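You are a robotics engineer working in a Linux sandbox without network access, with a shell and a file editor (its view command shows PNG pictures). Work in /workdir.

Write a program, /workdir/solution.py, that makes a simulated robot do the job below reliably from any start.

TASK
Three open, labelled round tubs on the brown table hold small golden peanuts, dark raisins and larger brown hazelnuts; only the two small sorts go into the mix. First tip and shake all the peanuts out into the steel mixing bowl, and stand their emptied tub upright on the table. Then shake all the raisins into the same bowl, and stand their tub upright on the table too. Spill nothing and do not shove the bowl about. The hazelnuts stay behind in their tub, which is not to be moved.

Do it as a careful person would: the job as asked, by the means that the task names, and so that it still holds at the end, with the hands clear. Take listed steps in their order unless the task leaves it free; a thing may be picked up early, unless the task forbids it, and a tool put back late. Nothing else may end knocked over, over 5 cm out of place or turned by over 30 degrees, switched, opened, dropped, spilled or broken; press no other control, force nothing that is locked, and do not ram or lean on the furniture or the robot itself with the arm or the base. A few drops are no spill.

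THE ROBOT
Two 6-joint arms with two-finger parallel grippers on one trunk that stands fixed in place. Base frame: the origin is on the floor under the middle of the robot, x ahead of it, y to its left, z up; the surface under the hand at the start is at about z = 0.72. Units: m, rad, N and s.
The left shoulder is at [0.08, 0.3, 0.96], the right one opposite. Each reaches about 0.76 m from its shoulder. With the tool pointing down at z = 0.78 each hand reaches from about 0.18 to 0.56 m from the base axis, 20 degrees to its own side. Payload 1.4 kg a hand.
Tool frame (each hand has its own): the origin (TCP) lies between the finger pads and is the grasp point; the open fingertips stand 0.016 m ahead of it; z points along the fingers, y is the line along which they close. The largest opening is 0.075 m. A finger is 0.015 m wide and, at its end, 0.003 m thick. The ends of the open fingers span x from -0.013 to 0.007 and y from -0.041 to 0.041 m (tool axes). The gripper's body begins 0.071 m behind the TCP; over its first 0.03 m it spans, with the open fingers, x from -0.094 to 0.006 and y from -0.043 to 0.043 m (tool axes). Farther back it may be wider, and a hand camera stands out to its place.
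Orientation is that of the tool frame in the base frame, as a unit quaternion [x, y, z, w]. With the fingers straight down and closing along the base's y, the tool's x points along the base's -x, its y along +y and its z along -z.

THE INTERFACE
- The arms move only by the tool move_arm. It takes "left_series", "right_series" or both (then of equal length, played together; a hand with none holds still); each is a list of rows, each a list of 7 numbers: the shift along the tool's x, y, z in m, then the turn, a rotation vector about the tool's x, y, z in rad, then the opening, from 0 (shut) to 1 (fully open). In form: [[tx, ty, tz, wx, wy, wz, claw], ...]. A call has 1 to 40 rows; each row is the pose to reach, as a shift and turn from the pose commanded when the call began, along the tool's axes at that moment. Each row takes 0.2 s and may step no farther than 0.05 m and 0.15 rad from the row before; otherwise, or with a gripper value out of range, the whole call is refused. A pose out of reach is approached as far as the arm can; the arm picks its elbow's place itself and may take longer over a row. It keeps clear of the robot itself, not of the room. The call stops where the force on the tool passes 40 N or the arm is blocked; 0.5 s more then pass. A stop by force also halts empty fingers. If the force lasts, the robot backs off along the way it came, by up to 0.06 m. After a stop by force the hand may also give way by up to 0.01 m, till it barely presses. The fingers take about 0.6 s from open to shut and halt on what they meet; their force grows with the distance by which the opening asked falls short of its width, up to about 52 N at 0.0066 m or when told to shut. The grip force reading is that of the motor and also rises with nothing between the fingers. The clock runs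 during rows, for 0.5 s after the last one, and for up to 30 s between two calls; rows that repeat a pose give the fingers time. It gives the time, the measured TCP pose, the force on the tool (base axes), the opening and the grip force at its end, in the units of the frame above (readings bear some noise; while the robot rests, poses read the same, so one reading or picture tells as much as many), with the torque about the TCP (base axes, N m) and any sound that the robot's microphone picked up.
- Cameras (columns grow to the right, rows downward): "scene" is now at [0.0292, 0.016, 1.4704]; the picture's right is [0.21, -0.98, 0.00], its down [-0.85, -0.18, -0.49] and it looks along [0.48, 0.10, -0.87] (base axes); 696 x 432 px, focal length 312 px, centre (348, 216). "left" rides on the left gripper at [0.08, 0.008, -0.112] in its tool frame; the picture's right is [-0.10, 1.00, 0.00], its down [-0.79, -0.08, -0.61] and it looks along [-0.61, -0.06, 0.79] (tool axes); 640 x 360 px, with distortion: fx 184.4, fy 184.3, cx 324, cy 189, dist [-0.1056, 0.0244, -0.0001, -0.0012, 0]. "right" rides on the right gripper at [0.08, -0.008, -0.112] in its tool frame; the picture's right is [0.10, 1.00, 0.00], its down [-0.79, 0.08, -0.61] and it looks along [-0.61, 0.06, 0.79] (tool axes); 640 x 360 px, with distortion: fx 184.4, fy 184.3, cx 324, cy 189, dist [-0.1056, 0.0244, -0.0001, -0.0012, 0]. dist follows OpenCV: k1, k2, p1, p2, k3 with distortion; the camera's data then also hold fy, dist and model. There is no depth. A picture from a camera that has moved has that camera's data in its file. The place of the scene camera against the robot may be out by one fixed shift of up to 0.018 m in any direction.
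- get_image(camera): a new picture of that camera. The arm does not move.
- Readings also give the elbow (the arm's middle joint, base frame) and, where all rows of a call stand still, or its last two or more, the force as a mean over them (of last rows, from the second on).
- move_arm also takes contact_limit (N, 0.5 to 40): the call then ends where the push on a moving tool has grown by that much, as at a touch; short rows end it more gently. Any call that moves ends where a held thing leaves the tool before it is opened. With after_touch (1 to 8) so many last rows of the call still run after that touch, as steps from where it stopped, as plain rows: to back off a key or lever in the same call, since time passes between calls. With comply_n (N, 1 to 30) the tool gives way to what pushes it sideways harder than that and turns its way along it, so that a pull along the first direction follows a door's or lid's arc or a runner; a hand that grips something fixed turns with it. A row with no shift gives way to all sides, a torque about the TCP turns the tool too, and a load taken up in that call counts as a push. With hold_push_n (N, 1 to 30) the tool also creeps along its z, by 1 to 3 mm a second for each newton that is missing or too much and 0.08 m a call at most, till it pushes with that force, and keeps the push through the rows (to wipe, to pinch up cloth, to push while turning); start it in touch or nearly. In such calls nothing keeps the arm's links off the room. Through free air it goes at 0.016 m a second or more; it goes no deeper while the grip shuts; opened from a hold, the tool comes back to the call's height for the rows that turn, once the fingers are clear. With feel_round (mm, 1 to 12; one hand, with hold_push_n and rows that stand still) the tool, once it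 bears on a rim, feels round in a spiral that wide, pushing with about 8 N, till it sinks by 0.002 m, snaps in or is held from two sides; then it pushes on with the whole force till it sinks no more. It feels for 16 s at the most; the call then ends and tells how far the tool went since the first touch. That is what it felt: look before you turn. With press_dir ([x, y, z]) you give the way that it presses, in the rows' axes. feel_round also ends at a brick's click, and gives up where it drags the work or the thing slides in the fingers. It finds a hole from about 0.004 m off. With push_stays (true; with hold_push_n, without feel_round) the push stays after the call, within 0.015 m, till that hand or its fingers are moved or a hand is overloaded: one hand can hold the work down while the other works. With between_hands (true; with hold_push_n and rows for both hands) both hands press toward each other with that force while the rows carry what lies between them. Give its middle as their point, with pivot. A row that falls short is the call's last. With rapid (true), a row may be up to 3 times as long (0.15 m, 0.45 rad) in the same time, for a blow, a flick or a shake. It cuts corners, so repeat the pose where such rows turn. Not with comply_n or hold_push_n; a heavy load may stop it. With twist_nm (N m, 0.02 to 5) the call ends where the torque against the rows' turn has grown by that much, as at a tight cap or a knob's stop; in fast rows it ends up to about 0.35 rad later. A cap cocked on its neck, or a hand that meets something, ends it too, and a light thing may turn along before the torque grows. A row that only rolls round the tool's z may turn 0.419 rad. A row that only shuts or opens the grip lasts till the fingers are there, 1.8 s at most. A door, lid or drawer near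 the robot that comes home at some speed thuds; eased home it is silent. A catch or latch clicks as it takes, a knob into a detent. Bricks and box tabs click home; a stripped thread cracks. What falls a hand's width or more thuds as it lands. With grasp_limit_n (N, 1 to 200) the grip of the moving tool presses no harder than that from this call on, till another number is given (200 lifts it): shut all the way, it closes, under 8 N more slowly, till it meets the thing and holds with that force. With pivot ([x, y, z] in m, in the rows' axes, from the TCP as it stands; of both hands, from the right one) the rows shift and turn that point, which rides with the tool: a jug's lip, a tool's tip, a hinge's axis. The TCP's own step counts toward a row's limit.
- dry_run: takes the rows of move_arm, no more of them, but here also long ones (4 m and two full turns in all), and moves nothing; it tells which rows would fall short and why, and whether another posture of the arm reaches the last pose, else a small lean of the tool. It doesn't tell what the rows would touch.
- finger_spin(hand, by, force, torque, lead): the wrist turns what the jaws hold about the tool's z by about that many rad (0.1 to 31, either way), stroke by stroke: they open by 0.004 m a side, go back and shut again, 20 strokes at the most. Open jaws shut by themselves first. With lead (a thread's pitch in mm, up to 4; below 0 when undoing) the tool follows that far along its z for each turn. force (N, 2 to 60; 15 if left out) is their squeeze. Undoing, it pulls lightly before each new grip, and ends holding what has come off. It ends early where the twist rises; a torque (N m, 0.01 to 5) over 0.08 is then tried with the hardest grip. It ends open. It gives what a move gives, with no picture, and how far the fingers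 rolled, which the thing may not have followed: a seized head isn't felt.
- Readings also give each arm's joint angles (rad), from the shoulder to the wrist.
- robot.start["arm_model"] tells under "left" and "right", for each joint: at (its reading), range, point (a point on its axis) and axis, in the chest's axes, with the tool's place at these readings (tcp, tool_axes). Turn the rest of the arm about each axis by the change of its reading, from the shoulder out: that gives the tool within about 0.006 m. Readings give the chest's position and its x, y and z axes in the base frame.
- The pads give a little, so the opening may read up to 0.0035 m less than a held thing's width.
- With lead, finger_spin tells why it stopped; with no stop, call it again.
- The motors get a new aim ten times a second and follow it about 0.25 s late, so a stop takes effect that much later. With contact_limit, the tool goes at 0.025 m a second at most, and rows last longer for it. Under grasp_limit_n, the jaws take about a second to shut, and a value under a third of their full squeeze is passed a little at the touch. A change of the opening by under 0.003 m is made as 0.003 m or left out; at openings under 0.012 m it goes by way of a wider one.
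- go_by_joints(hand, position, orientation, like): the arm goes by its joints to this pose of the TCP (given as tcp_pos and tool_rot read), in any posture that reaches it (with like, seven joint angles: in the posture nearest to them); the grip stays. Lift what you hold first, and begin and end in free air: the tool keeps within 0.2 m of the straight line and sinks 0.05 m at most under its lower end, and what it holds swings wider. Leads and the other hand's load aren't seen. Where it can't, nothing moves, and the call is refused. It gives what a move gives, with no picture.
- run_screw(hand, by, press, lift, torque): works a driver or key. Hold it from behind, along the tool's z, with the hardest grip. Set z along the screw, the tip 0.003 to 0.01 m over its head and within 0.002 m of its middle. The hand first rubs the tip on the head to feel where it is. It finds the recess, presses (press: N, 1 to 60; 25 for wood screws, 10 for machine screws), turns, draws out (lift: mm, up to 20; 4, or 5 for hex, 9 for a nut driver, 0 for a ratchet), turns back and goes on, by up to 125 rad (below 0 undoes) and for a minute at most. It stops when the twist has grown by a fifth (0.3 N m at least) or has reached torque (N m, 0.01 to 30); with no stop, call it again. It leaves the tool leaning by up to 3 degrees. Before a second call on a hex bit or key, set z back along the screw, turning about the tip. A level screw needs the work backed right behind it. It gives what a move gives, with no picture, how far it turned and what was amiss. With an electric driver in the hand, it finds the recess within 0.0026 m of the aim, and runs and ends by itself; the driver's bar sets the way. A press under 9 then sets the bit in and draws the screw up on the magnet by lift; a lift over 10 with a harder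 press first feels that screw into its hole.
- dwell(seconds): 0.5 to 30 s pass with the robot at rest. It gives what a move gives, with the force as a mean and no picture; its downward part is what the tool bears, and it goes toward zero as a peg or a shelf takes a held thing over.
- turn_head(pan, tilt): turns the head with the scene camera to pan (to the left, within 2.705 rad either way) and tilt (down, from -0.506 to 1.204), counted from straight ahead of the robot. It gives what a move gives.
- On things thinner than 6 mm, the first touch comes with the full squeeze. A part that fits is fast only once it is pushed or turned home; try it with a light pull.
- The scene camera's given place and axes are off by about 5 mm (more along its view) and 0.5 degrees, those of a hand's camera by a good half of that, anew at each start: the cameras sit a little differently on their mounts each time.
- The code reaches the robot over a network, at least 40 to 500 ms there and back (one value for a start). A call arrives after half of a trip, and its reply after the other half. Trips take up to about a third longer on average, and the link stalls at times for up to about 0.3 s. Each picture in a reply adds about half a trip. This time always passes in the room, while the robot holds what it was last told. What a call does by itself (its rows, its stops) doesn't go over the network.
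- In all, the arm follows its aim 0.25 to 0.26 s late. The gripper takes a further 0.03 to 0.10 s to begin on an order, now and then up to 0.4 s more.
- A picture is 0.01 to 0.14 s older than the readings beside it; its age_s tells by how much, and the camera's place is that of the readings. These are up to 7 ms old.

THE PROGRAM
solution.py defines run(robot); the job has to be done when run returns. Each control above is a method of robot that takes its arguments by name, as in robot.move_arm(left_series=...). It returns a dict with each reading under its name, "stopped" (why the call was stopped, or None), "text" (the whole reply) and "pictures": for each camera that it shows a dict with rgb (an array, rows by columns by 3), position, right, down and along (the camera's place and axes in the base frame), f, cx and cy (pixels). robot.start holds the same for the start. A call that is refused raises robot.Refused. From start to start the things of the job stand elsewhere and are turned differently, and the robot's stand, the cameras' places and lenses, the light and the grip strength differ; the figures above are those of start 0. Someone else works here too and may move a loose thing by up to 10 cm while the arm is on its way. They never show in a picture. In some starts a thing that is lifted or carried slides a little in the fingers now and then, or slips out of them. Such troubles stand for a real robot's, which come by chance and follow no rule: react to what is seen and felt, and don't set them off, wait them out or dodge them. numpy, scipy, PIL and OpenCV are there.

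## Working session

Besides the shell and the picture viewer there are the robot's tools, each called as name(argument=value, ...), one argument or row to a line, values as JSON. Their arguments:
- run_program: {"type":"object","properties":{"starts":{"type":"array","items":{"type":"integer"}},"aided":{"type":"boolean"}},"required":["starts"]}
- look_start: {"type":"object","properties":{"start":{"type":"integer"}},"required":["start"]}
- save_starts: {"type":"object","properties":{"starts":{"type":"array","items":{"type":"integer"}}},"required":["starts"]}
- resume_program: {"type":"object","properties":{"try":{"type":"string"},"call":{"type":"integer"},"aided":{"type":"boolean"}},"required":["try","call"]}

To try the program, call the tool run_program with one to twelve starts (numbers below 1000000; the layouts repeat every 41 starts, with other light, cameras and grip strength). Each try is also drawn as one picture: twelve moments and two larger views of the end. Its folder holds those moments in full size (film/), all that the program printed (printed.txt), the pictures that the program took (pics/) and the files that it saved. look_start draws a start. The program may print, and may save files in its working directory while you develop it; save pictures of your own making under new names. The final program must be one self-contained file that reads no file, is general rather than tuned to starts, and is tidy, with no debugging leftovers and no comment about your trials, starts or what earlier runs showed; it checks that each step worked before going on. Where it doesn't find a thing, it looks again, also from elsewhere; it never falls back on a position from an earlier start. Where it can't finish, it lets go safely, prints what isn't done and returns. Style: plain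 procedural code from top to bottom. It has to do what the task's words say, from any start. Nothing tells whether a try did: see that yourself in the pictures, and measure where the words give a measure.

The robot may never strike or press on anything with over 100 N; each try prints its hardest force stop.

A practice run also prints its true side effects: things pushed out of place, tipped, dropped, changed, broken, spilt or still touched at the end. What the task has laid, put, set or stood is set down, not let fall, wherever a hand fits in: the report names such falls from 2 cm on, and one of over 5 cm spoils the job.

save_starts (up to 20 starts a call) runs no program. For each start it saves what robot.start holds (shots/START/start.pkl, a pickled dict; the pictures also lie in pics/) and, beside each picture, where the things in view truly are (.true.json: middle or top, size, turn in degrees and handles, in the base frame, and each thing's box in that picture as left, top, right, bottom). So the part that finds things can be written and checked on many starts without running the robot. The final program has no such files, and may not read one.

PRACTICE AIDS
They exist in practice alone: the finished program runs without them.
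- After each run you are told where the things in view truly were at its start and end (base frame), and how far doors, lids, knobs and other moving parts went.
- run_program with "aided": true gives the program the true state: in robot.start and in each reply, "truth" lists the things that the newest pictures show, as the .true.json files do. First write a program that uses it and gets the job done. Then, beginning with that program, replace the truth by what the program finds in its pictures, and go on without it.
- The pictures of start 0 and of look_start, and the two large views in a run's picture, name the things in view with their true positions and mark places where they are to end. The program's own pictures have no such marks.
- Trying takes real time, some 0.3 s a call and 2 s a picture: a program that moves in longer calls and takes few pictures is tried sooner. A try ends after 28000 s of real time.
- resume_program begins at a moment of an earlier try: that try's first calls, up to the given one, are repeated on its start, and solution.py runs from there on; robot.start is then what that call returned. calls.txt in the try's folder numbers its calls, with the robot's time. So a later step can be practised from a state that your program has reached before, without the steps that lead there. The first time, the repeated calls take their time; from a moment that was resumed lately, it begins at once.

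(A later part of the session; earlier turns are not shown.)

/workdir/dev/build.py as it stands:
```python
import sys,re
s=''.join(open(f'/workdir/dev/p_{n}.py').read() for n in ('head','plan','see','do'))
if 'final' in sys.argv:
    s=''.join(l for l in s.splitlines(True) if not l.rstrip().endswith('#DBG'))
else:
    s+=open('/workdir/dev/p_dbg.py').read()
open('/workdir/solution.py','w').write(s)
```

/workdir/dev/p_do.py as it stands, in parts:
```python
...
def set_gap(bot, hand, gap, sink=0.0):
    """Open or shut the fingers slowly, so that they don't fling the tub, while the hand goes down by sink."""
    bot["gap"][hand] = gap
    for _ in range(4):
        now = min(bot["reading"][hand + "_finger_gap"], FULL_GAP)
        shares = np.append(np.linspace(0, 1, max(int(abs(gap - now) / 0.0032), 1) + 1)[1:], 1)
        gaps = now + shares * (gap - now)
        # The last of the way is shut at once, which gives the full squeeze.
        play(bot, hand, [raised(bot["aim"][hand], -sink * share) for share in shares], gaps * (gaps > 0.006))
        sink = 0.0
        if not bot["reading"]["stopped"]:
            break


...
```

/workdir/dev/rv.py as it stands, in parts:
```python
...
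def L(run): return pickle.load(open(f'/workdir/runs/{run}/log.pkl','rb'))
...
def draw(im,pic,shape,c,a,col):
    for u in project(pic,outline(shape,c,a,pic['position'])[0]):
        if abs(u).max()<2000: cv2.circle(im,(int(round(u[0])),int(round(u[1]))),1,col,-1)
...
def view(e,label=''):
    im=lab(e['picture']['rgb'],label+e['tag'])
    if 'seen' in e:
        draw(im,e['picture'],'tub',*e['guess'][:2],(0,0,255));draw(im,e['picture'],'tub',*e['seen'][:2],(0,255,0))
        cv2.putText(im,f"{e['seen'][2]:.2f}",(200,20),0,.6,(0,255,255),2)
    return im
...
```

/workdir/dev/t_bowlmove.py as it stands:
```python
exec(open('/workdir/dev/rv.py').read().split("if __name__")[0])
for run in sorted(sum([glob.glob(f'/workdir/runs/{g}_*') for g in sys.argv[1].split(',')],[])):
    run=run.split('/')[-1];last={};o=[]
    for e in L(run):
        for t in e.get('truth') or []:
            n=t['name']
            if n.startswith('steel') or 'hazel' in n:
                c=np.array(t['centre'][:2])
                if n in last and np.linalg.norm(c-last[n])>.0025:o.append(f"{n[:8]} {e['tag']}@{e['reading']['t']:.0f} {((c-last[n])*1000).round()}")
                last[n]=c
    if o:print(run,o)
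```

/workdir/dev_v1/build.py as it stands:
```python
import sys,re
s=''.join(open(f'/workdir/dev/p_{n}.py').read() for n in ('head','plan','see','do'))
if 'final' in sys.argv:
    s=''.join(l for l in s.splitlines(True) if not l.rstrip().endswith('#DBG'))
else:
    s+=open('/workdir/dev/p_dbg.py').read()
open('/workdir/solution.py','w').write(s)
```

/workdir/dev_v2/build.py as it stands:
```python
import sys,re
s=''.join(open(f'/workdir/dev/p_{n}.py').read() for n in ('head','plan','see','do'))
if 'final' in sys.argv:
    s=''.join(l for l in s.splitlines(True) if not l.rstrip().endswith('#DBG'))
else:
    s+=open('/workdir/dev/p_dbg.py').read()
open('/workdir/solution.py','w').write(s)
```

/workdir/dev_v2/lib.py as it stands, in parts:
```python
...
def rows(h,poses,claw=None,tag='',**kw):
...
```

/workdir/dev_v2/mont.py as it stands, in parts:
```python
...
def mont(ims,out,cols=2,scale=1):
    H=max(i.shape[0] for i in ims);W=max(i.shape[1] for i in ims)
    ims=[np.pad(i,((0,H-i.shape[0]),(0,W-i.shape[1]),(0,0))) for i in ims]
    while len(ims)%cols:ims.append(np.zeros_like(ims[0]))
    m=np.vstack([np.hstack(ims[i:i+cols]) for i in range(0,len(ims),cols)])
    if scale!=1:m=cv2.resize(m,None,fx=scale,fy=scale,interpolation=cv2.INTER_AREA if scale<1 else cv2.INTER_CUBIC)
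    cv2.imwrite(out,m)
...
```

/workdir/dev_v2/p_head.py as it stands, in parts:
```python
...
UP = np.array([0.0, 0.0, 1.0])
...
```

```bash
cd /workdir && cat > dev/t_grip.py <<'EOF'
exec(open('/workdir/dev/rv.py').read().split("if __name__")[0])
for run in sorted(sum([glob.glob(f'/workdir/runs/{g}') for g in sys.argv[1].split(',')],[])):
  run=run.split('/')[-1];rows=[]
  for e in L(run):
    if e['tag']=='shut':rows.append([])
    if e['tag'] in('shut','half','shaken','down'):
        r=e['reading'];h=e['camera'];rows[-1].append((r[h+'_finger_gap']*1000,r[h+'_gripper_force']))
  for r in rows:
    if min(f for g,f in r)<float(sys.argv[2]):print(run[9:].rjust(3),'  '.join(f"{g:4.1f}/{f:2.0f}" for g,f in r))
EOF
python3 dev/t_grip.py '02*' 40; cat dev/e8.py | head -60; cat runs/019_start2/printed.txt | head -40
```

```text
  1 10.1/52   9.4/50   7.8/42   6.6/37
  1 10.5/47   9.0/40   9.0/40   7.8/34
  1 10.5/36  10.1/34   9.4/50   7.8/42
 10  9.4/54   8.8/51   6.9/40   6.8/39
 16 10.6/34  10.3/52   9.5/52   9.5/52
 16 12.2/39  12.2/38  11.8/36  11.8/35
 18  7.4/20   7.4/20   6.8/17   6.8/17
 20 12.0/51  10.8/46   4.5/32   4.1/51
 20 11.4/38   2.0/51   1.6/51   1.6/51
 21 10.4/39   8.4/27   8.0/24   7.4/20
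 21  8.4/37   5.4/59   4.8/59   4.0/59
  4  9.2/54   6.7/39   5.3/57   4.6/58
  4  7.6/24   6.3/17   5.3/57   5.0/57
  7 11.3/52  11.1/51   6.5/30   6.5/30
  0  7.8/20
  0 10.7/32  10.7/32   6.2/40   6.2/40
 23 11.0/36  10.6/33  10.3/32   9.4/52
 25  8.8/29   8.8/30   7.0/19   7.0/18
 28  8.5/32   8.5/32   8.1/29   8.1/30
 30 12.7/42  12.4/41  12.1/38  11.8/38
 43 12.3/36   9.5/56   9.1/54   8.9/53
 47 12.2/37  11.2/32  10.4/52  10.3/52
 47 10.8/32  10.3/52   9.5/52   9.3/52
 58 10.6/54   9.7/49   7.7/38   7.5/37
 65  7.8/18   6.8/13   6.5/12   6.5/12
 70 11.5/59  11.5/58   6.4/30   4.6/59
106  7.3/20   4.6/50
106 11.6/42  11.2/41  10.6/38  10.6/38
 24  9.0/49   7.7/42   7.0/40   6.7/38
 49  6.7/38   6.4/36   5.1/53   5.1/53
 53  7.6/40   7.6/40   7.2/37   7.2/37
 55  6.4/22   6.2/21   5.3/50   5.3/50
 67 10.2/48  10.2/47   8.6/39   7.3/33
def run(robot):
    def go(mm,**k):
        r=robot.move_arm(left_series=[[0,0,0,0,0,0,float(c)/75] for c in mm],**k)
        return f"{r['left_finger_gap']*1000:.1f}:{r['left_gripper_force']:.0f}"+('S' if r['stopped'] else '')
    go(np.linspace(60,26,11))
    for name,f in (('slow',lambda a:[*np.linspace(a,0,8)[1:],0]),('jump9',lambda a:[*np.linspace(a,9,5)[1:],0,0]),('jump13',lambda a:[*np.linspace(a,13,4)[1:],0,0]),('fast',lambda a:[0,0]),('step6',lambda a:[*np.linspace(a,0,5)[1:],0])):
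        o=name
        for a in (23,24,25,26,27):
            go([a,a]);o+=' '+go(f(a))
        print(o)
    o='two calls'
    for a in (23,24,25,26,27):
        go([a,a]);o+=' '+go(np.linspace(a,9,5)[1:])+'>'+go([0])
    print(o)
    o='limit'
    for a in (23,24,25):
        go([a,a]);o+=' '+go([*np.linspace(a,0,8)[1:],0],grasp_limit_n=50)
    print(o)
slow 10.9:56 11.8:41 11.8:40 11.8:38 11.5:54
jump9 11.5:52 11.5:52 11.5:51 11.5:56 11.5:56
jump13 11.3:57 11.1:56 10.7:56 10.1:56 10.1:56
fast 10.1:56 10.1:56 9.9:56 10.1:56 10.1:56
step6 10.1:52 10.1:54 10.1:53 10.1:54 10.1:55
two calls 10.7:10>10.1:51 10.5:13>10.1:52 10.5:13>10.1:52 10.5:13>10.3:50 10.5:12>10.1:51
limit 10.3:43 10.3:40 10.3:40
```

```bash
cd /workdir && awk '{print}' runs/021_start0/calls.txt | grep -nE " 16[0-6]\.[0-9]" | cut -c1-120; cat dev/exp.py; cat > dev/e9.py <<'EOF'
def run(robot):
    def go(mm,**k):
        r=robot.move_arm(left_series=[[0,0,0,0,0,0,float(c)/75] for c in mm],**k)
        return f"{r['left_finger_gap']*1000:.1f}:{r['left_gripper_force']:.0f}"+('S' if r['stopped'] else '')
    print('now',go([0]),go([0,0]))
    for a in (7,8,9,10,11,12,13,14):
        o=f'from {a} own call'
        for k in range(4):
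            go([15]);o+=' '+go([a])+'>'+go([0])
        o+=' | same call'
        for k in range(4):
            go([17]);o+=' '+go([a,0,0])
        print(o)
EOF
python3 dev/exp.py e9
```

```text
97:97 165.0 s move_arm
98:98 165.1 s get_image
99:99 166.7 s move_arm
import sys
s=''.join(open(f'/workdir/dev/p_{n}.py').read() for n in('head','plan','see','do'))
s+='\ndef note(*a,**k):pass\n'+open(f'/workdir/dev/{sys.argv[1]}.py').read()
open('/workdir/solution.py','w').write(s)
```

resume_program(
  try="021_start0",
  call=97,
)

```text
start 0: the program ran to its end; ended at 358 s after 162 calls; force stops 0; side effects: raisin tub tipped; raisin tub is still touched; picture: runs/023_start0/film.png
truly, at the start (base frame, m): tub of peanuts middle [0.568, -0.066, 0.764], turned -114.0 degrees; steel mixing bowl middle [0.479, 0.178, 0.77], turned 1.0 degrees; brown table top [0.728, 0.33, 0.72], turned -90.0 degrees; tub of raisins middle [0.76, 0.052, 0.764], turned -73.0 degrees; tub of hazelnuts middle [0.681, 0.27, 0.764], turned -90.0 degrees; flour scoop middle [0.671, -0.25, 0.736], turned -90.0 degrees; clear tub middle [0.7, 0.539, 0.747], turned -90.0 degrees; clear tub middle [0.801, -0.28, 0.747], turned 0.0 degrees
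truly, at the end (base frame, m): tub of peanuts middle [0.518, -0.118, 0.764], turned -126.0 degrees; steel mixing bowl middle [0.478, 0.179, 0.77], turned 0.0 degrees; brown table top [0.728, 0.33, 0.72], turned -90.0 degrees; tub of raisins middle [0.781, 0.093, 0.78], turned 104.0 degrees; tub of hazelnuts middle [0.681, 0.27, 0.764], turned -90.0 degrees; kitchen scale tare button middle [0.934, 0.045, 0.739], slid to -0.0 (shut 0.0, open 0.002); hazelnuts tub lid middle [0.91, 0.29, 0.724], turned -90.0 degrees; kitchen scale middle [1.02, 0.1, 0.729], turned -90.0 degrees; right box latch middle [0.851, 0.414, 0.835], turned to 0.0 degrees (shut 0.0, open 80.0); flour scoop middle [0.671, -0.25, 0.736], turned -90.0 degrees; raisins tub lid middle [1.001, -0.15, 0.724], turned -90.0 degrees; clear tub middle [0.801, -0.28, 0.747], turned 0.0 degrees; small zip bag middle [1.05, 0.352, 0.722]; clear tub middle [0.7, 0.539, 0.747], turned -90.0 degrees; storage box middle [0.851, 0.539, 0.78], turned -90.0 degrees
truly, parts that move: right box latch turns from 0 (shut) to 80 (open) degrees: 0 at the start, 0 to 0 on the way, 0 at the end; kitchen scale tare button slides from 0 (shut) to 2 (open) mm: -0 at the start, -0 to -0 on the way, -0 at the end
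now 7.8:21 7.8:21
from 7 own call 7.8:36>7.8:36 7.8:37>7.8:38 7.5:39>7.5:39 7.8:39>7.8:38 | same call 7.5:38 7.5:35 7.3:38 8.1:6
from 8 own call 8.3:2>7.3:52 8.6:0>7.0:51 8.3:1>6.8:52 8.1:1>6.8:52 | same call 6.5:52 6.2:52 6.0:45 6.0:49
from 9 own call 9.9:0>5.5:52 9.1:0>5.5:37 8.8:0>4.9:39 8.1:0>4.7:52 | same call 3.9:52 3.4:52 3.4:52 3.4:52
from 10 own call 10.4:0>3.4:52 10.4:0>3.4:52 9.1:0>3.4:52 10.4:0>3.4:52 | same call 3.4:52 3.4:52 3.4:51 3.4:52
from 11 own call 11.4:0>3.6:52 10.7:0>4.2:52 11.2:0>4.4:52 11.4:0>3.9:52 | same call 4.9:52 4.7:52 4.4:53 4.7:52
from 12 own call 11.7:0>4.7:52 10.7:0>4.4:52 10.4:0>4.7:52 12.0:0>5.2:52 | same call 4.7:52 4.2:52 5.7:52 5.7:52
from 13 own call 11.7:0>4.9:52 12.0:1>4.4:12 12.7:1>5.2:52 12.5:0>5.2:52 | same call 4.7:52 3.9:52 4.2:52 5.2:52
from 14 own call 15.3:1>4.7:52 13.8:0>4.7:6 14.8:0>5.2:52 15.3:0>5.2:52 | same call 4.7:52 5.5:52 5.2:52 3.9:52
```

```bash
cd /workdir && sed -i 's/gaps \* (gaps > 0.006)/gaps * (gaps > 0.011)/' dev/p_do.py && python3 dev/build.py && grep -n "gaps > 0.011" -B6 -A4 solution.py
```

```text
779-    bot["gap"][hand] = gap
780-    for _ in range(4):
781-        now = min(bot["reading"][hand + "_finger_gap"], FULL_GAP)
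782-        shares = np.append(np.linspace(0, 1, max(int(abs(gap - now) / 0.0032), 1) + 1)[1:], 1)
783-        gaps = now + shares * (gap - now)
784-        # The last of the way is shut at once, which gives the full squeeze.
785:        play(bot, hand, [raised(bot["aim"][hand], -sink * share) for share in shares], gaps * (gaps > 0.011))
786-        sink = 0.0
787-        if not bot["reading"]["stopped"]:
788-            break
789-
```

run_program(
  starts=[41,45,59,62,63,66,71,85,87,94,96,104],
  aided=true,
)

```text
start 41: the program ran to its end; ended at 266 s after 147 calls; force stops 0; side effects: none; picture: runs/024_start41/film.png
truly, at the start (base frame, m): tub of peanuts middle [0.568, -0.066, 0.764], turned -114.0 degrees; steel mixing bowl middle [0.479, 0.178, 0.77], turned 1.0 degrees; brown table top [0.728, 0.33, 0.72], turned -90.0 degrees; tub of raisins middle [0.76, 0.052, 0.764], turned -73.0 degrees; tub of hazelnuts middle [0.681, 0.27, 0.764], turned -90.0 degrees; flour scoop middle [0.671, -0.25, 0.736], turned -90.0 degrees; clear tub middle [0.7, 0.539, 0.747], turned -90.0 degrees; clear tub middle [0.801, -0.28, 0.747], turned 0.0 degrees
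truly, at the end (base frame, m): tub of peanuts middle [0.532, -0.075, 0.764], turned -115.0 degrees; steel mixing bowl middle [0.479, 0.178, 0.77], turned 1.0 degrees; brown table top [0.728, 0.33, 0.72], turned -90.0 degrees; tub of raisins middle [0.545, 0.411, 0.764], turned -121.0 degrees
truly, parts that move: right box latch turns from 0 (shut) to 80 (open) degrees: 0 at the start, 0 to 0 on the way, 0 at the end; storage box handle turns from 0 (shut) to 180 (open) degrees: -0 at the start, -0 to -0 on the way, -0 at the end; kitchen scale tare button slides from 0 (shut) to 2 (open) mm: -0 at the start, -0 to -0 on the way, -0 at the end; left box latch turns from 0 (shut) to 80 (open) degrees: 0 at the start, 0 to 0 on the way, 0 at the end
peanuts left 1 slant 54 tip 0 heading 352 1.6
  place [ 0.54 -0.08] 6.1 3
raisins left 1 slant 54 tip 42 heading 36 5.0
  place [0.54 0.41] 0.8 3

start 45: the program ran to its end; ended at 327 s after 202 calls; force stops 0; side effects: none; picture: runs/024_start45/film.png
truly, at the start (base frame, m): tub of peanuts middle [0.621, -0.031, 0.764], turned 173.0 degrees; steel mixing bowl middle [0.408, 0.214, 0.77], turned -114.0 degrees; brown table top [0.728, 0.33, 0.72], turned -90.0 degrees; tub of raisins middle [0.751, 0.134, 0.764], turned -130.0 degrees; tub of hazelnuts middle [0.73, 0.304, 0.764], turned -90.0 degrees; flour scoop middle [0.72, -0.216, 0.736], turned -90.0 degrees; clear tub middle [0.7, 0.539, 0.747], turned -90.0 degrees
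truly, at the end (base frame, m): tub of peanuts middle [0.554, -0.009, 0.764], turned -179.0 degrees; steel mixing bowl middle [0.408, 0.214, 0.77], turned -114.0 degrees; brown table top [0.728, 0.33, 0.72], turned -90.0 degrees; tub of raisins middle [0.469, 0.567, 0.764], turned -76.0 degrees
truly, parts that move: right box latch turns from 0 (shut) to 80 (open) degrees: 0 at the start, 0 to 0 on the way, 0 at the end; kitchen scale tare button slides from 0 (shut) to 2 (open) mm: -0 at the start, -0 to -0 on the way, -0 at the end; storage box handle turns from 0 (shut) to 180 (open) degrees: -0 at the start, -0 to -0 on the way, -0 at the end; left box latch turns from 0 (shut) to 80 (open) degrees: 0 at the start, 0 to 0 on the way, 0 at the end
peanuts left 1 slant 54 tip 8 heading 4 1.6
  place [ 0.54 -0.01] 3.6 3
raisins left -1 slant 54 tip 30 heading 300 3.2
Starting over: the bowl is not where it was seen
  place [0.54 0.46] 2.2 3
raisins left 1 slant 54 tip 0 heading 8 1.4
  place [0.45 0.58] 0.5 3

start 59: the program ran to its end; ended at 255 s after 142 calls; force stops 0; side effects: none; picture: runs/024_start59/film.png
truly, at the start (base frame, m): tub of peanuts middle [0.458, -0.13, 0.764], turned 114.0 degrees; steel mixing bowl middle [0.44, 0.085, 0.77], turned -92.0 degrees; brown table top [0.728, 0.28, 0.72], turned -90.0 degrees; tub of raisins middle [0.719, -0.053, 0.764], turned 98.0 degrees; flour scoop middle [0.658, -0.3, 0.736], turned -90.0 degrees; tub of hazelnuts middle [0.668, 0.22, 0.764], turned -90.0 degrees; clear tub middle [0.7, 0.489, 0.747], turned -90.0 degrees; clear tub middle [0.788, -0.33, 0.747], turned 0.0 degrees
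truly, at the end (base frame, m): tub of peanuts middle [0.524, 0.294, 0.764], turned 178.0 degrees; steel mixing bowl middle [0.44, 0.085, 0.77], turned -92.0 degrees; brown table top [0.728, 0.28, 0.72], turned -90.0 degrees; tub of raisins middle [0.635, -0.08, 0.764], turned 132.0 degrees
truly, parts that move: right box latch turns from 0 (shut) to 80 (open) degrees: 0 at the start, 0 to 0 on the way, 0 at the end; storage box handle turns from 0 (shut) to 180 (open) degrees: -0 at the start, -0 to -0 on the way, -0 at the end; kitchen scale tare button slides from 0 (shut) to 2 (open) mm: -0 at the start, -0 to -0 on the way, -0 at the end
peanuts left -1 slant 54 tip 0 heading 308 1.4
  place [0.51 0.29] 3.9 3
raisins right -1 slant 54 tip 30 heading 332 2.8
  place [ 0.63 -0.08] 0.3 3

start 62: the program ran to its end; ended at 236 s after 141 calls; force stops 0; side effects: none; picture: runs/024_start62/film.png
truly, at the start (base frame, m): tub of peanuts middle [0.56, -0.136, 0.764], turned -90.0 degrees; steel mixing bowl middle [0.418, 0.112, 0.77], turned 149.0 degrees; brown table top [0.728, 0.28, 0.72], turned -90.0 degrees; tub of raisins middle [0.685, 0.089, 0.764], turned -86.0 degrees; flour scoop middle [0.687, -0.3, 0.736], turned -90.0 degrees; tub of hazelnuts middle [0.697, 0.22, 0.764], turned -90.0 degrees; clear tub middle [0.7, 0.489, 0.747], turned -90.0 degrees; clear tub middle [0.817, -0.33, 0.747], turned 0.0 degrees
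truly, at the end (base frame, m): tub of peanuts middle [0.562, -0.155, 0.764], turned -34.0 degrees; steel mixing bowl middle [0.418, 0.112, 0.77], turned 149.0 degrees; brown table top [0.728, 0.28, 0.72], turned -90.0 degrees; tub of raisins middle [0.548, 0.339, 0.764], turned -19.0 degrees
truly, parts that move: kitchen scale tare button slides from 0 (shut) to 2 (open) mm: -0 at the start, -0 to -0 on the way, -0 at the end; right box latch turns from 0 (shut) to 80 (open) degrees: 0 at the start, 0 to 0 on the way, 0 at the end; storage box handle turns from 0 (shut) to 180 (open) degrees: -0 at the start, -0 to -0 on the way, -0 at the end; left box latch turns from 0 (shut) to 80 (open) degrees: 0 at the start, 0 to 0 on the way, 0 at the end
peanuts right -1 slant 54 tip 0 heading 352 1.6
  place [ 0.56 -0.14] 2.3 3
raisins left -1 slant 54 tip 16 heading 296 1.9
  place [0.54 0.34] 0.7 3

start 63: the program ran to its end; ended at 260 s after 145 calls; force stops 0; side effects: none; picture: runs/024_start63/film.png
truly, at the start (base frame, m): tub of peanuts middle [0.703, 0.04, 0.764], turned -1.0 degrees; steel mixing bowl middle [0.488, 0.2, 0.77], turned 160.0 degrees; brown table top [0.778, 0.38, 0.72], turned -90.0 degrees; tub of raisins middle [0.727, 0.173, 0.764], turned -12.0 degrees; tub of hazelnuts middle [0.78, 0.393, 0.764], turned -90.0 degrees; flour scoop middle [0.77, -0.127, 0.736], turned -90.0 degrees
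truly, at the end (base frame, m): tub of peanuts middle [0.597, -0.038, 0.764], turned 12.0 degrees; steel mixing bowl middle [0.488, 0.2, 0.77], turned 160.0 degrees; brown table top [0.778, 0.38, 0.72], turned -90.0 degrees; tub of raisins middle [0.588, 0.471, 0.764], turned 63.0 degrees
truly, parts that move: kitchen scale tare button slides from 0 (shut) to 2 (open) mm: -0 at the start, -0 to -0 on the way, -0 at the end; right box latch turns from 0 (shut) to 80 (open) degrees: 0 at the start, 0 to 0 on the way, 0 at the end; storage box handle turns from 0 (shut) to 180 (open) degrees: -0 at the start, -0 to -0 on the way, -0 at the end; left box latch turns from 0 (shut) to 80 (open) degrees: 0 at the start, 0 to 0 on the way, 0 at the end
peanuts left -1 slant 54 tip 30 heading 284 3.1
  STOPPED 46.6 stopped in row 14 (left hand): the held thing left the tool; the comma
  place [ 0.6  -0.04] 3.6 3
raisins left -1 slant 54 tip 24 heading 296 2.8
  place [0.59 0.47] 0.7 3

start 66: the program ran to its end; ended at 227 s after 140 calls; force stops 0; side effects: none; picture: runs/024_start66/film.png
truly, at the start (base frame, m): tub of peanuts middle [0.611, -0.065, 0.764], turned -169.0 degrees; steel mixing bowl middle [0.397, 0.045, 0.77], turned 115.0 degrees; brown table top [0.678, 0.38, 0.72], turned -90.0 degrees; tub of raisins middle [0.745, 0.144, 0.764], turned -61.0 degrees; tub of hazelnuts middle [0.727, 0.32, 0.764], turned -90.0 degrees; flour scoop middle [0.717, -0.2, 0.736], turned -90.0 degrees; clear tub middle [0.651, 0.589, 0.747], turned -90.0 degrees; right box latch middle [0.801, 0.464, 0.835], turned to 0.0 degrees (shut 0.0, open 80.0)
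truly, at the end (base frame, m): tub of peanuts middle [0.603, -0.072, 0.764], turned -168.0 degrees; steel mixing bowl middle [0.397, 0.045, 0.77], turned 116.0 degrees; brown table top [0.678, 0.38, 0.72], turned -90.0 degrees; tub of raisins middle [0.535, 0.259, 0.764], turned -126.0 degrees
truly, parts that move: right box latch turns from 0 (shut) to 80 (open) degrees: 0 at the start, 0 to 0 on the way, 0 at the end; kitchen scale tare button slides from 0 (shut) to 2 (open) mm: -0 at the start, -0 to -0 on the way, -0 at the end; storage box handle turns from 0 (shut) to 180 (open) degrees: -0 at the start, -0 to -0 on the way, -0 at the end
peanuts right -1 slant 54 tip 0 heading 0 1.5
  place [ 0.6  -0.07] 3.5 3
raisins left 1 slant 54 tip 30 heading 40 2.8
  STOPPED 149.5 stopped in row 14 (left hand): the held thing left the tool; the comma
  place [0.53 0.26] 0.6 3

start 71: the program ran to its end; ended at 233 s after 148 calls; force stops 0; side effects: none; picture: runs/024_start71/film.png
truly, at the start (base frame, m): tub of peanuts middle [0.597, -0.061, 0.764], turned -90.0 degrees; steel mixing bowl middle [0.397, 0.091, 0.77], turned -24.0 degrees; brown table top [0.678, 0.38, 0.72], turned -90.0 degrees; tub of raisins middle [0.737, 0.023, 0.764], turned 95.0 degrees; tub of hazelnuts middle [0.68, 0.288, 0.764], turned -90.0 degrees; flour scoop middle [0.67, -0.232, 0.736], turned -90.0 degrees; clear tub middle [0.651, 0.589, 0.747], turned -90.0 degrees; clear tub middle [0.8, -0.262, 0.747], turned 0.0 degrees; right box latch middle [0.801, 0.464, 0.835], turned to 0.0 degrees (shut 0.0, open 80.0)
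truly, at the end (base frame, m): tub of peanuts middle [0.546, -0.111, 0.764], turned -102.0 degrees; steel mixing bowl middle [0.397, 0.091, 0.77], turned -24.0 degrees; brown table top [0.678, 0.38, 0.72], turned -90.0 degrees; tub of raisins middle [0.536, 0.41, 0.764], turned 172.0 degrees
truly, parts that move: right box latch turns from 0 (shut) to 80 (open) degrees: 0 at the start, 0 to 0 on the way, 0 at the end; kitchen scale tare button slides from 0 (shut) to 2 (open) mm: -0 at the start, -0 to -0 on the way, -0 at the end; storage box handle turns from 0 (shut) to 180 (open) degrees: -0 at the start, -0 to -0 on the way, -0 at the end; left box latch turns from 0 (shut) to 80 (open) degrees: 0 at the start, 0 to 0 on the way, 0 at the end
peanuts right 1 slant 54 tip 0 heading 56 1.5
  place [ 0.54 -0.11] 4.8 3
raisins left -1 slant 54 tip 36 heading 284 4.3
  place [0.53 0.41] 0.9 3

start 85: the program ran to its end; ended at 276 s after 151 calls; force stops 0; side effects: none; picture: runs/024_start85/film.png
truly, at the start (base frame, m): tub of peanuts middle [0.612, -0.08, 0.764], turned -90.0 degrees; steel mixing bowl middle [0.405, 0.06, 0.77], turned 158.0 degrees; brown table top [0.728, 0.33, 0.72], turned -90.0 degrees; tub of raisins middle [0.745, 0.027, 0.764], turned -6.0 degrees; tub of hazelnuts middle [0.694, 0.27, 0.764], turned -90.0 degrees; flour scoop middle [0.684, -0.25, 0.736], turned -90.0 degrees; clear tub middle [0.7, 0.539, 0.747], turned -90.0 degrees; clear tub middle [0.814, -0.28, 0.747], turned 0.0 degrees
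truly, at the end (base frame, m): tub of peanuts middle [0.524, -0.197, 0.764], turned -111.0 degrees; steel mixing bowl middle [0.405, 0.06, 0.77], turned 158.0 degrees; brown table top [0.728, 0.33, 0.72], turned -90.0 degrees; tub of raisins middle [0.662, 0.07, 0.764], turned -39.0 degrees
truly, parts that move: right box latch turns from 0 (shut) to 80 (open) degrees: 0 at the start, 0 to 0 on the way, 0 at the end; kitchen scale tare button slides from 0 (shut) to 2 (open) mm: -0 at the start, -0 to -0 on the way, -0 at the end
peanuts right 1 slant 54 tip 0 heading 60 1.4
  place [ 0.53 -0.19] 4.8 3
raisins left 1 slant 54 tip 42 heading 36 5.0
  STOPPED 179.9 stopped in row 13 (left hand): the held thing left the tool; the comma
  STOPPED 180.8 stopped in row 1 (left hand): the held thing left the tool; the comman
  place [0.66 0.07] 0.6 3

start 87: the program ran to its end; ended at 254 s after 140 calls; force stops 0; side effects: none; picture: runs/024_start87/film.png
truly, at the start (base frame, m): tub of peanuts middle [0.728, -0.011, 0.764], turned -83.0 degrees; steel mixing bowl middle [0.451, 0.193, 0.77], turned 111.0 degrees; brown table top [0.728, 0.33, 0.72], turned -90.0 degrees; tub of raisins middle [0.76, 0.179, 0.764], turned 178.0 degrees; tub of hazelnuts middle [0.73, 0.334, 0.764], turned -90.0 degrees; flour scoop middle [0.72, -0.186, 0.736], turned -90.0 degrees; clear tub middle [0.7, 0.539, 0.747], turned -90.0 degrees
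truly, at the end (base frame, m): tub of peanuts middle [0.565, -0.008, 0.764], turned -43.0 degrees; steel mixing bowl middle [0.451, 0.193, 0.77], turned 112.0 degrees; brown table top [0.728, 0.33, 0.72], turned -90.0 degrees; tub of raisins middle [0.536, 0.503, 0.764], turned -108.0 degrees
truly, parts that move: right box latch turns from 0 (shut) to 80 (open) degrees: 0 at the start, 0 to 0 on the way, 0 at the end; storage box handle turns from 0 (shut) to 180 (open) degrees: -0 at the start, -0 to -0 on the way, -0 at the end; kitchen scale tare button slides from 0 (shut) to 2 (open) mm: -0 at the start, -0 to -0 on the way, -0 at the end; left box latch turns from 0 (shut) to 80 (open) degrees: 0 at the start, 0 to 0 on the way, 0 at the end
peanuts left -1 slant 54 tip 42 heading 280 4.5
  place [ 0.56 -0.01] 3.5 3
raisins left -1 slant 54 tip 30 heading 300 3.3
  place [0.53 0.5 ] 0.7 3

start 94: the program ran to its end; ended at 347 s after 182 calls; force stops 0; side effects: none; picture: runs/024_start94/film.png
truly, at the start (base frame, m): tub of peanuts middle [0.711, -0.114, 0.764], turned 75.0 degrees; steel mixing bowl middle [0.524, 0.192, 0.77], turned 140.0 degrees; brown table top [0.728, 0.33, 0.72], turned -90.0 degrees; tub of raisins middle [0.754, 0.086, 0.764], turned 44.0 degrees; flour scoop middle [0.72, -0.282, 0.736], turned -90.0 degrees; tub of hazelnuts middle [0.73, 0.238, 0.764], turned -90.0 degrees; clear tub middle [0.7, 0.539, 0.747], turned -90.0 degrees
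truly, at the end (base frame, m): tub of peanuts middle [0.553, -0.061, 0.764], turned 65.0 degrees; steel mixing bowl middle [0.524, 0.192, 0.77], turned 140.0 degrees; brown table top [0.728, 0.33, 0.72], turned -90.0 degrees; tub of raisins middle [0.558, 0.439, 0.764], turned 137.0 degrees
truly, parts that move: kitchen scale tare button slides from 0 (shut) to 2 (open) mm: -0 at the start, -0 to -0 on the way, -0 at the end; right box latch turns from 0 (shut) to 80 (open) degrees: 0 at the start, 0 to 0 on the way, 0 at the end; storage box handle turns from 0 (shut) to 180 (open) degrees: -0 at the start, -0 to -0 on the way, -0 at the end; left box latch turns from 0 (shut) to 80 (open) degrees: 0 at the start, 0 to 0 on the way, 0 at the end
peanuts right -1 slant 54 tip 24 heading 328 5.9
  place [ 0.57 -0.07] 0.9 1
peanuts left 1 slant 54 tip 8 heading 0 1.6
  place [ 0.54 -0.07] 16.4 3
raisins left -1 slant 54 tip 36 heading 292 5.4
  place [0.54 0.44] 0.9 3

start 96: the program ran to its end; ended at 402 s after 248 calls; force stops 0; side effects: none; picture: runs/024_start96/film.png
truly, at the start (base frame, m): tub of peanuts middle [0.609, -0.076, 0.764], turned -13.0 degrees; steel mixing bowl middle [0.477, 0.241, 0.77], turned -4.0 degrees; brown table top [0.778, 0.33, 0.72], turned -90.0 degrees; tub of raisins middle [0.768, 0.014, 0.764], turned 41.0 degrees; tub of hazelnuts middle [0.78, 0.327, 0.764], turned -90.0 degrees; flour scoop middle [0.77, -0.193, 0.736], turned -90.0 degrees
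truly, at the end (base frame, m): tub of peanuts middle [0.564, 0.525, 0.764], turned 9.0 degrees; steel mixing bowl middle [0.477, 0.241, 0.77], turned -4.0 degrees; brown table top [0.778, 0.33, 0.72], turned -90.0 degrees; tub of raisins middle [0.563, -0.033, 0.764], turned 22.0 degrees
truly, parts that move: right box latch turns from 0 (shut) to 80 (open) degrees: 0 at the start, 0 to 0 on the way, 0 at the end; storage box handle turns from 0 (shut) to 180 (open) degrees: -0 at the start, -0 to -0 on the way, -0 at the end; left box latch turns from 0 (shut) to 80 (open) degrees: 0 at the start, 0 to 0 on the way, 0 at the end; kitchen scale tare button slides from 0 (shut) to 2 (open) mm: -0 at the start, -0 to -0 on the way, -0 at the end
  error [-0.019  0.019] now [0. 0.] shift [-0.019  0.019]
Starting over: the tub is not where it was seen
peanuts left -1 slant 54 tip 16 heading 284 1.8
Starting over: the tub has slid too far in the fingers
  place [ 0.48 -0.02] 2.6 3
peanuts left -1 slant 54 tip 0 heading 296 1.5
  STOPPED 171.4 stopped in row 8 (left hand): the held thing left the tool; the comman
Starting over: the tub is not in the fingers
peanuts left -1 slant 54 tip 0 heading 292 1.5
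  place [0.56 0.53] 9.2 3
raisins left 1 slant 54 tip 48 heading 36 8.7
  place [ 0.56 -0.02] 0.7 3

start 104: the program ran to its end; ended at 235 s after 149 calls; force stops 0; side effects: none; picture: runs/024_start104/film.png
truly, at the start (base frame, m): tub of peanuts middle [0.703, 0.04, 0.764], turned -1.0 degrees; steel mixing bowl middle [0.488, 0.2, 0.77], turned 160.0 degrees; brown table top [0.778, 0.38, 0.72], turned -90.0 degrees; tub of raisins middle [0.727, 0.173, 0.764], turned -12.0 degrees; tub of hazelnuts middle [0.78, 0.393, 0.764], turned -90.0 degrees; flour scoop middle [0.77, -0.127, 0.736], turned -90.0 degrees
truly, at the end (base frame, m): tub of peanuts middle [0.566, -0.024, 0.764], turned 28.0 degrees; steel mixing bowl middle [0.488, 0.2, 0.77], turned 160.0 degrees; brown table top [0.778, 0.38, 0.72], turned -90.0 degrees; tub of raisins middle [0.591, 0.472, 0.764], turned 62.0 degrees
truly, parts that move: kitchen scale tare button slides from 0 (shut) to 2 (open) mm: -0 at the start, -0 to -0 on the way, -0 at the end; right box latch turns from 0 (shut) to 80 (open) degrees: 0 at the start, 0 to 0 on the way, 0 at the end; storage box handle turns from 0 (shut) to 180 (open) degrees: -0 at the start, -0 to -0 on the way, -0 at the end; left box latch turns from 0 (shut) to 80 (open) degrees: 0 at the start, 0 to 0 on the way, 0 at the end
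peanuts left -1 slant 54 tip 24 heading 284 2.8
  place [ 0.57 -0.02] 3.6 3
raisins left -1 slant 54 tip 16 heading 300 2.7
  place [0.59 0.47] 0.7 3
```

```bash
cd /workdir && python3 dev/t_grip.py '024*' 44; python3 dev/t_bowlmove.py 024; python3 dev/t_empty.py 024
```

```text
 96  6.7/ 8   4.1/50   4.1/50
 96  9.2/49   7.0/43   5.9/38   5.9/38
 96  6.7/28   6.7/27   5.2/50   4.1/50
```

```bash
cd /workdir && python3 dev/rv.py 024_start96 | grep -A11 -E "== in " | grep -v "^--" | cut -c1-160 | head -30; python3 - <<'EOF'
exec(open('/workdir/dev/rv.py').read().split("if __name__")[0])
ims=[];S=[]
for run in sorted(glob.glob('/workdir/runs/02[0-24]*')):
  run=run.split('/')[-1]
  for e in L(run):
    if 'bowl' in e:
        c,s,g=e['bowl'];B=[t for t in e['truth'] if t['name'].startswith('steel')][0]
        S.append((s,run,(c[:2]-g)*1000,(c[:2]-B['centre'][:2])*1000,e))
S.sort(key=lambda a:a[0])
for s,run,dg,dt,e in S[:6]:
    print(run,round(s,2),dg.round(),dt.round())
    im=view(e,run[9:]+' ');draw(im,e['picture'],'bowl',e['bowl'][0],UP,(255,255,0));ims.append(im)
print('max dguess',max(np.linalg.norm(a[2]) for a in S),'max err',sorted(round(np.linalg.norm(a[3])) for a in S)[-6:])
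mont(ims,'/workdir/dev/m0.png',3,.8)
EOF
```

```text
       == in s0.38 inhand [  2  61 -11] ax [-0.7   0.44 -0.56] dguess [ 4 -1 -2] true pea tilt 0 z[0.72, 0.808] err [-3  2 -4] seen tilt 6 B[0.477 0.241]
  60.9 move l dp[ 4 -1 10] dR[-1 -1  0] F[-2  1  2] gap 0.0067 8.5 
       == shut true pea tilt 25 z[0.712, 0.844] B[0.477 0.241]
  63.1 move l dp[-14   8 -35] dR[3 4 0] F[-4  3 -3] gap 0.0067 7.6 
  64.2 settled l dp[-13   8 -21] dR[3 4 0] F[ 0  0 -5] gap 0.0067 8.1 
  65.6 move l dp[ -7   4 -11] dR[1 2 0] F[-6  4  0] gap 0.0067 7.9 
  66.8 settled l dp[ 6 -4 14] dR[1 2 0] F[-5  2  0] gap 0.0067 8.3 
  67.8 move l dp[ -8   6 -12] dR[2 3 0] F[ 0 -1  0] gap 0.0067 8.2 
  69.0 settled l dp[-1  1 -1] dR[2 3 0] F[1 0 0] gap 0.0067 8.4 
       == lift s0.35 inhand [-16  49  -2] ax [-0.73  0.09 -0.68] dguess [  8 -18 -10] true pea tilt 20 z[0.738, 0.863] err [ 4 -4 -9] seen tilt 14 B[0.477 0.241
  74.2 move l dp[ -8   4 -30] dR[2 4 0] F[-2  1 -4] gap 0.0067 8.3 
  75.4 settled l dp[ -1  -1 -19] dR[2 4 0] F[-1  0 -4] gap 0.0067 8.1 
       == in s0.35 inhand [ -9  52 -18] ax [-0.78  0.18 -0.6 ] dguess [ 3 -3 -1] true pea tilt 0 z[0.72, 0.808] err [-4  2 -4] seen tilt 6 B[0.477 0.241]
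 161.2 move l dp[ 3 -2  7] dR[-1 -1  0] F[-1  1  3] gap 0.0107 46.8 
       == shut true pea tilt 6 z[0.716, 0.821] B[0.477 0.241]
 163.3 move l dp[ -9   9 -21] dR[2 3 0] F[ 2  0 -7] gap 0.0059 23.1 
 164.5 settled l dp[-11   8  -9] dR[2 3 0] F[ 0  0 -5] gap 0.0059 50.2 
 165.5 move l dp[-10   7 -17] dR[2 3 0] F[-4  4 -2] gap 0.0059 49.9 
 166.7 settled l dp[ 1 -1  5] dR[2 3 0] F[-2  2 -2] gap 0.0059 50.0 
       == lift s0.35 inhand [-17  52  -9] ax [-0.71  0.09 -0.7 ] dguess [  9 -12  -6] true pea tilt 10 z[0.742, 0.854] err [ 0 -2 -6] seen tilt 6 B[0.477 0.241]
 171.4 move l dp[  0   1 -48] dR[0 1 0] F[0 1 0] gap 0.0 38.5 stopped in row 8 (left hand): the held thing left the tool; the commanded pose is now the measured
 176.4 move l dp[0 0 0] dR[0 0 0] F[0 0 0] gap 0.064 0.1 
 177.6 move l dp[ 0  2 -9] dR[0 1 0] F[-2  1 -3] gap 0.064 0.1 
 179.2 joints l dp[3 1 3] dR[1 0 0] F[2 2 4] gap 0.064 0.1 
       == in s0.39 inhand [-11  53 -22] ax [-0.77  0.14 -0.63] dguess [1 2 0] true pea tilt 0 z[0.72, 0.808] err [-4  2 -3] seen tilt 5 B[0.477 0.241]
 210.7 move l dp[ 3 -2  7] dR[-1 -1  0] F[0 1 2] gap 0.0092 49.4 
       == shut true pea tilt 10 z[0.714, 0.828] B[0.477 0.241]
 212.7 move l dp[-11   9 -21] dR[2 3 0] F[ 0  1 -5] gap 0.0092 50.4 
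 213.8 settled l dp[-11   9  -9] dR[2 3 0] F[-1  0 -4] gap 0.0092 49.6 
 214.8 move l dp[ -8   6 -14] dR[2 2 0] F[-3  1 -2] gap 0.0092 50.1 
024_start45 0.27 [ 59. -36.] [ 50. -32.]
021_start27 0.33 [8. 6.] [4. 3.]
022_start53 0.36 [21. -1.] [18. -6.]
020_start16 0.36 [ 4. -5.] [ 1. -3.]
020_start11 0.37 [14. 10.] [ 2. 11.]
021_start30 0.37 [18. -2.] [9. 8.]
max dguess 69.21636509056131 max err [23, 23, 24, 24, 25, 60]
```

View /workdir/dev/m0.png

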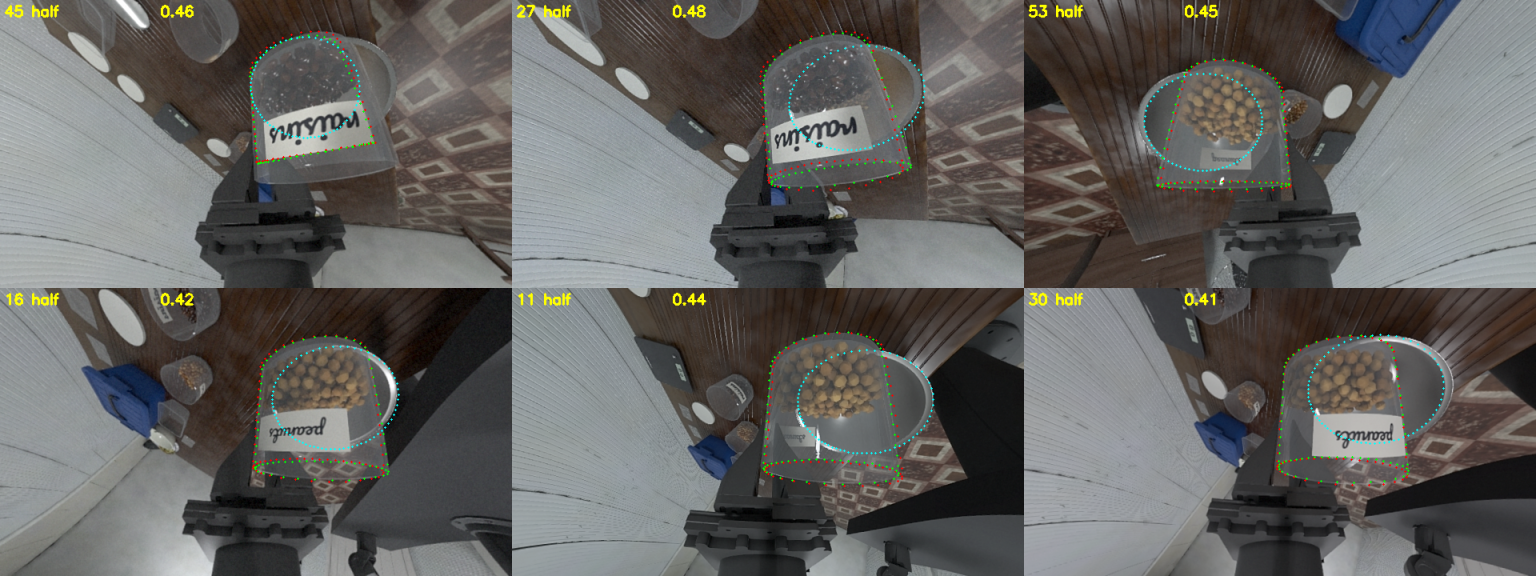

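```bash
cd /workdir && grep -E " 6[01]\.[0-9] " runs/024_start96/calls.txt; python3 dev/rv.py 024_start45 | grep -E -B1 "== (lift|half|back|down)" | cut -c1-150 | sed -n 11,24p; cat > dev/e9.py <<'EOF'
def run(robot):
    def go(mm,**k):
        r=robot.move_arm(left_series=[[0,0,0,0,0,0,float(c)/75] for c in mm],**k)
        return f"{r['left_finger_gap']*1000:.1f}:{r['left_gripper_force']:.0f}"+('S' if r['stopped'] else '')
    print('now',go([0]),go([0,0]))
    print('limit 45',go([0,0,0],grasp_limit_n=45),go([0,0]))
    print('limit 200',go([0,0,0],grasp_limit_n=200),go([0,0]))
    print('3.5',go([3.5]),go([0,0]))
    print('6',go([6]),go([0,0]))
    print('9.5',go([9.5,0,0]))
EOF
python3 dev/exp.py e9
```

```text
40 60.9 s move_arm
41 61.0 s get_image
--
 162.6 settled l dp[0 0 2] dR[0 2 0] F[0 0 0] gap 0.0093 56.4 
       == lift s0.35 inhand [-11  47  -2] ax [-0.75  0.07 -0.66] dguess [ 13 -11 -14] true rai tilt 26 z[0.744, 0.884] err [ 13 -13   3] seen tilt 29 
--
 182.8 move l dp[-1  1 -8] dR[1 1 0] F[ 4 -3  0] gap 0.009 54.9 
       == half s0.46 inhand [-14  50   0] ax [-0.74  0.1  -0.66] dguess [ 1  3 -1] true rai tilt 44 z[0.885, 1.041] err [ 12  -3 -17] seen tilt 45 B[0
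 187.9 move l dp[-1 -1 -3] dR[-1  1  0] F[-8  8 -5] gap 0.009 53.7 
       == back s0.35 inhand [-11  48  -1] ax [-0.75  0.09 -0.65] dguess [-1 -2 -2] true rai tilt 2 z[0.913, 1.006] err [  8   4 -15] seen tilt 2 B[0.4
 202.2 move l dp[-4 -2 -3] dR[-1  1  0] F[1 0 1] gap 0.009 54.4 
       == down s0.42 inhand [-13  50   2] ax [-0.75  0.09 -0.65] dguess [3 1 0] true rai tilt 3 z[0.786, 0.879] err [17 10 -8] seen tilt 1 B[0.408 0.2
--
 258.8 settled l dp[1 1 5] dR[-1  2  0] F[-2 -1 -3] gap 0.0096 56.6 
       == lift s0.36 inhand [-12 -46 -25] ax [-0.76 -0.07 -0.65] dguess [-2  3  0] true rai tilt 2 z[0.752, 0.846] err [-2  6  7] seen tilt 3 B[0.408 
--
```

resume_program(
  try="024_start96",
  call=40,
)

```text
start 96: the program ran to its end; ended at 72 s after 11 calls; force stops 0; side effects: peanut tub is still touched; picture: runs/025_start96/film.png
truly, at the start (base frame, m): tub of peanuts middle [0.609, -0.076, 0.764], turned -13.0 degrees; steel mixing bowl middle [0.477, 0.241, 0.77], turned -4.0 degrees; brown table top [0.778, 0.33, 0.72], turned -90.0 degrees; tub of raisins middle [0.768, 0.014, 0.764], turned 41.0 degrees; tub of hazelnuts middle [0.78, 0.327, 0.764], turned -90.0 degrees; flour scoop middle [0.77, -0.193, 0.736], turned -90.0 degrees
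truly, at the end (base frame, m): tub of peanuts middle [0.612, -0.091, 0.778], turned -31.0 degrees; steel mixing bowl middle [0.477, 0.241, 0.77], turned -4.0 degrees; brown table top [0.778, 0.33, 0.72], turned -90.0 degrees; tub of raisins middle [0.768, 0.014, 0.764], turned 41.0 degrees; flour scoop middle [0.77, -0.193, 0.736], turned -90.0 degrees; clear tub middle [0.9, -0.223, 0.747], turned 0.0 degrees
now 6.7:8 6.7:8
limit 45 6.7:8 6.7:8
limit 200 6.7:8 6.7:8
3.5 6.3:44 6.3:44
6 6.3:44 6.3:43
9.5 6.3:50
```

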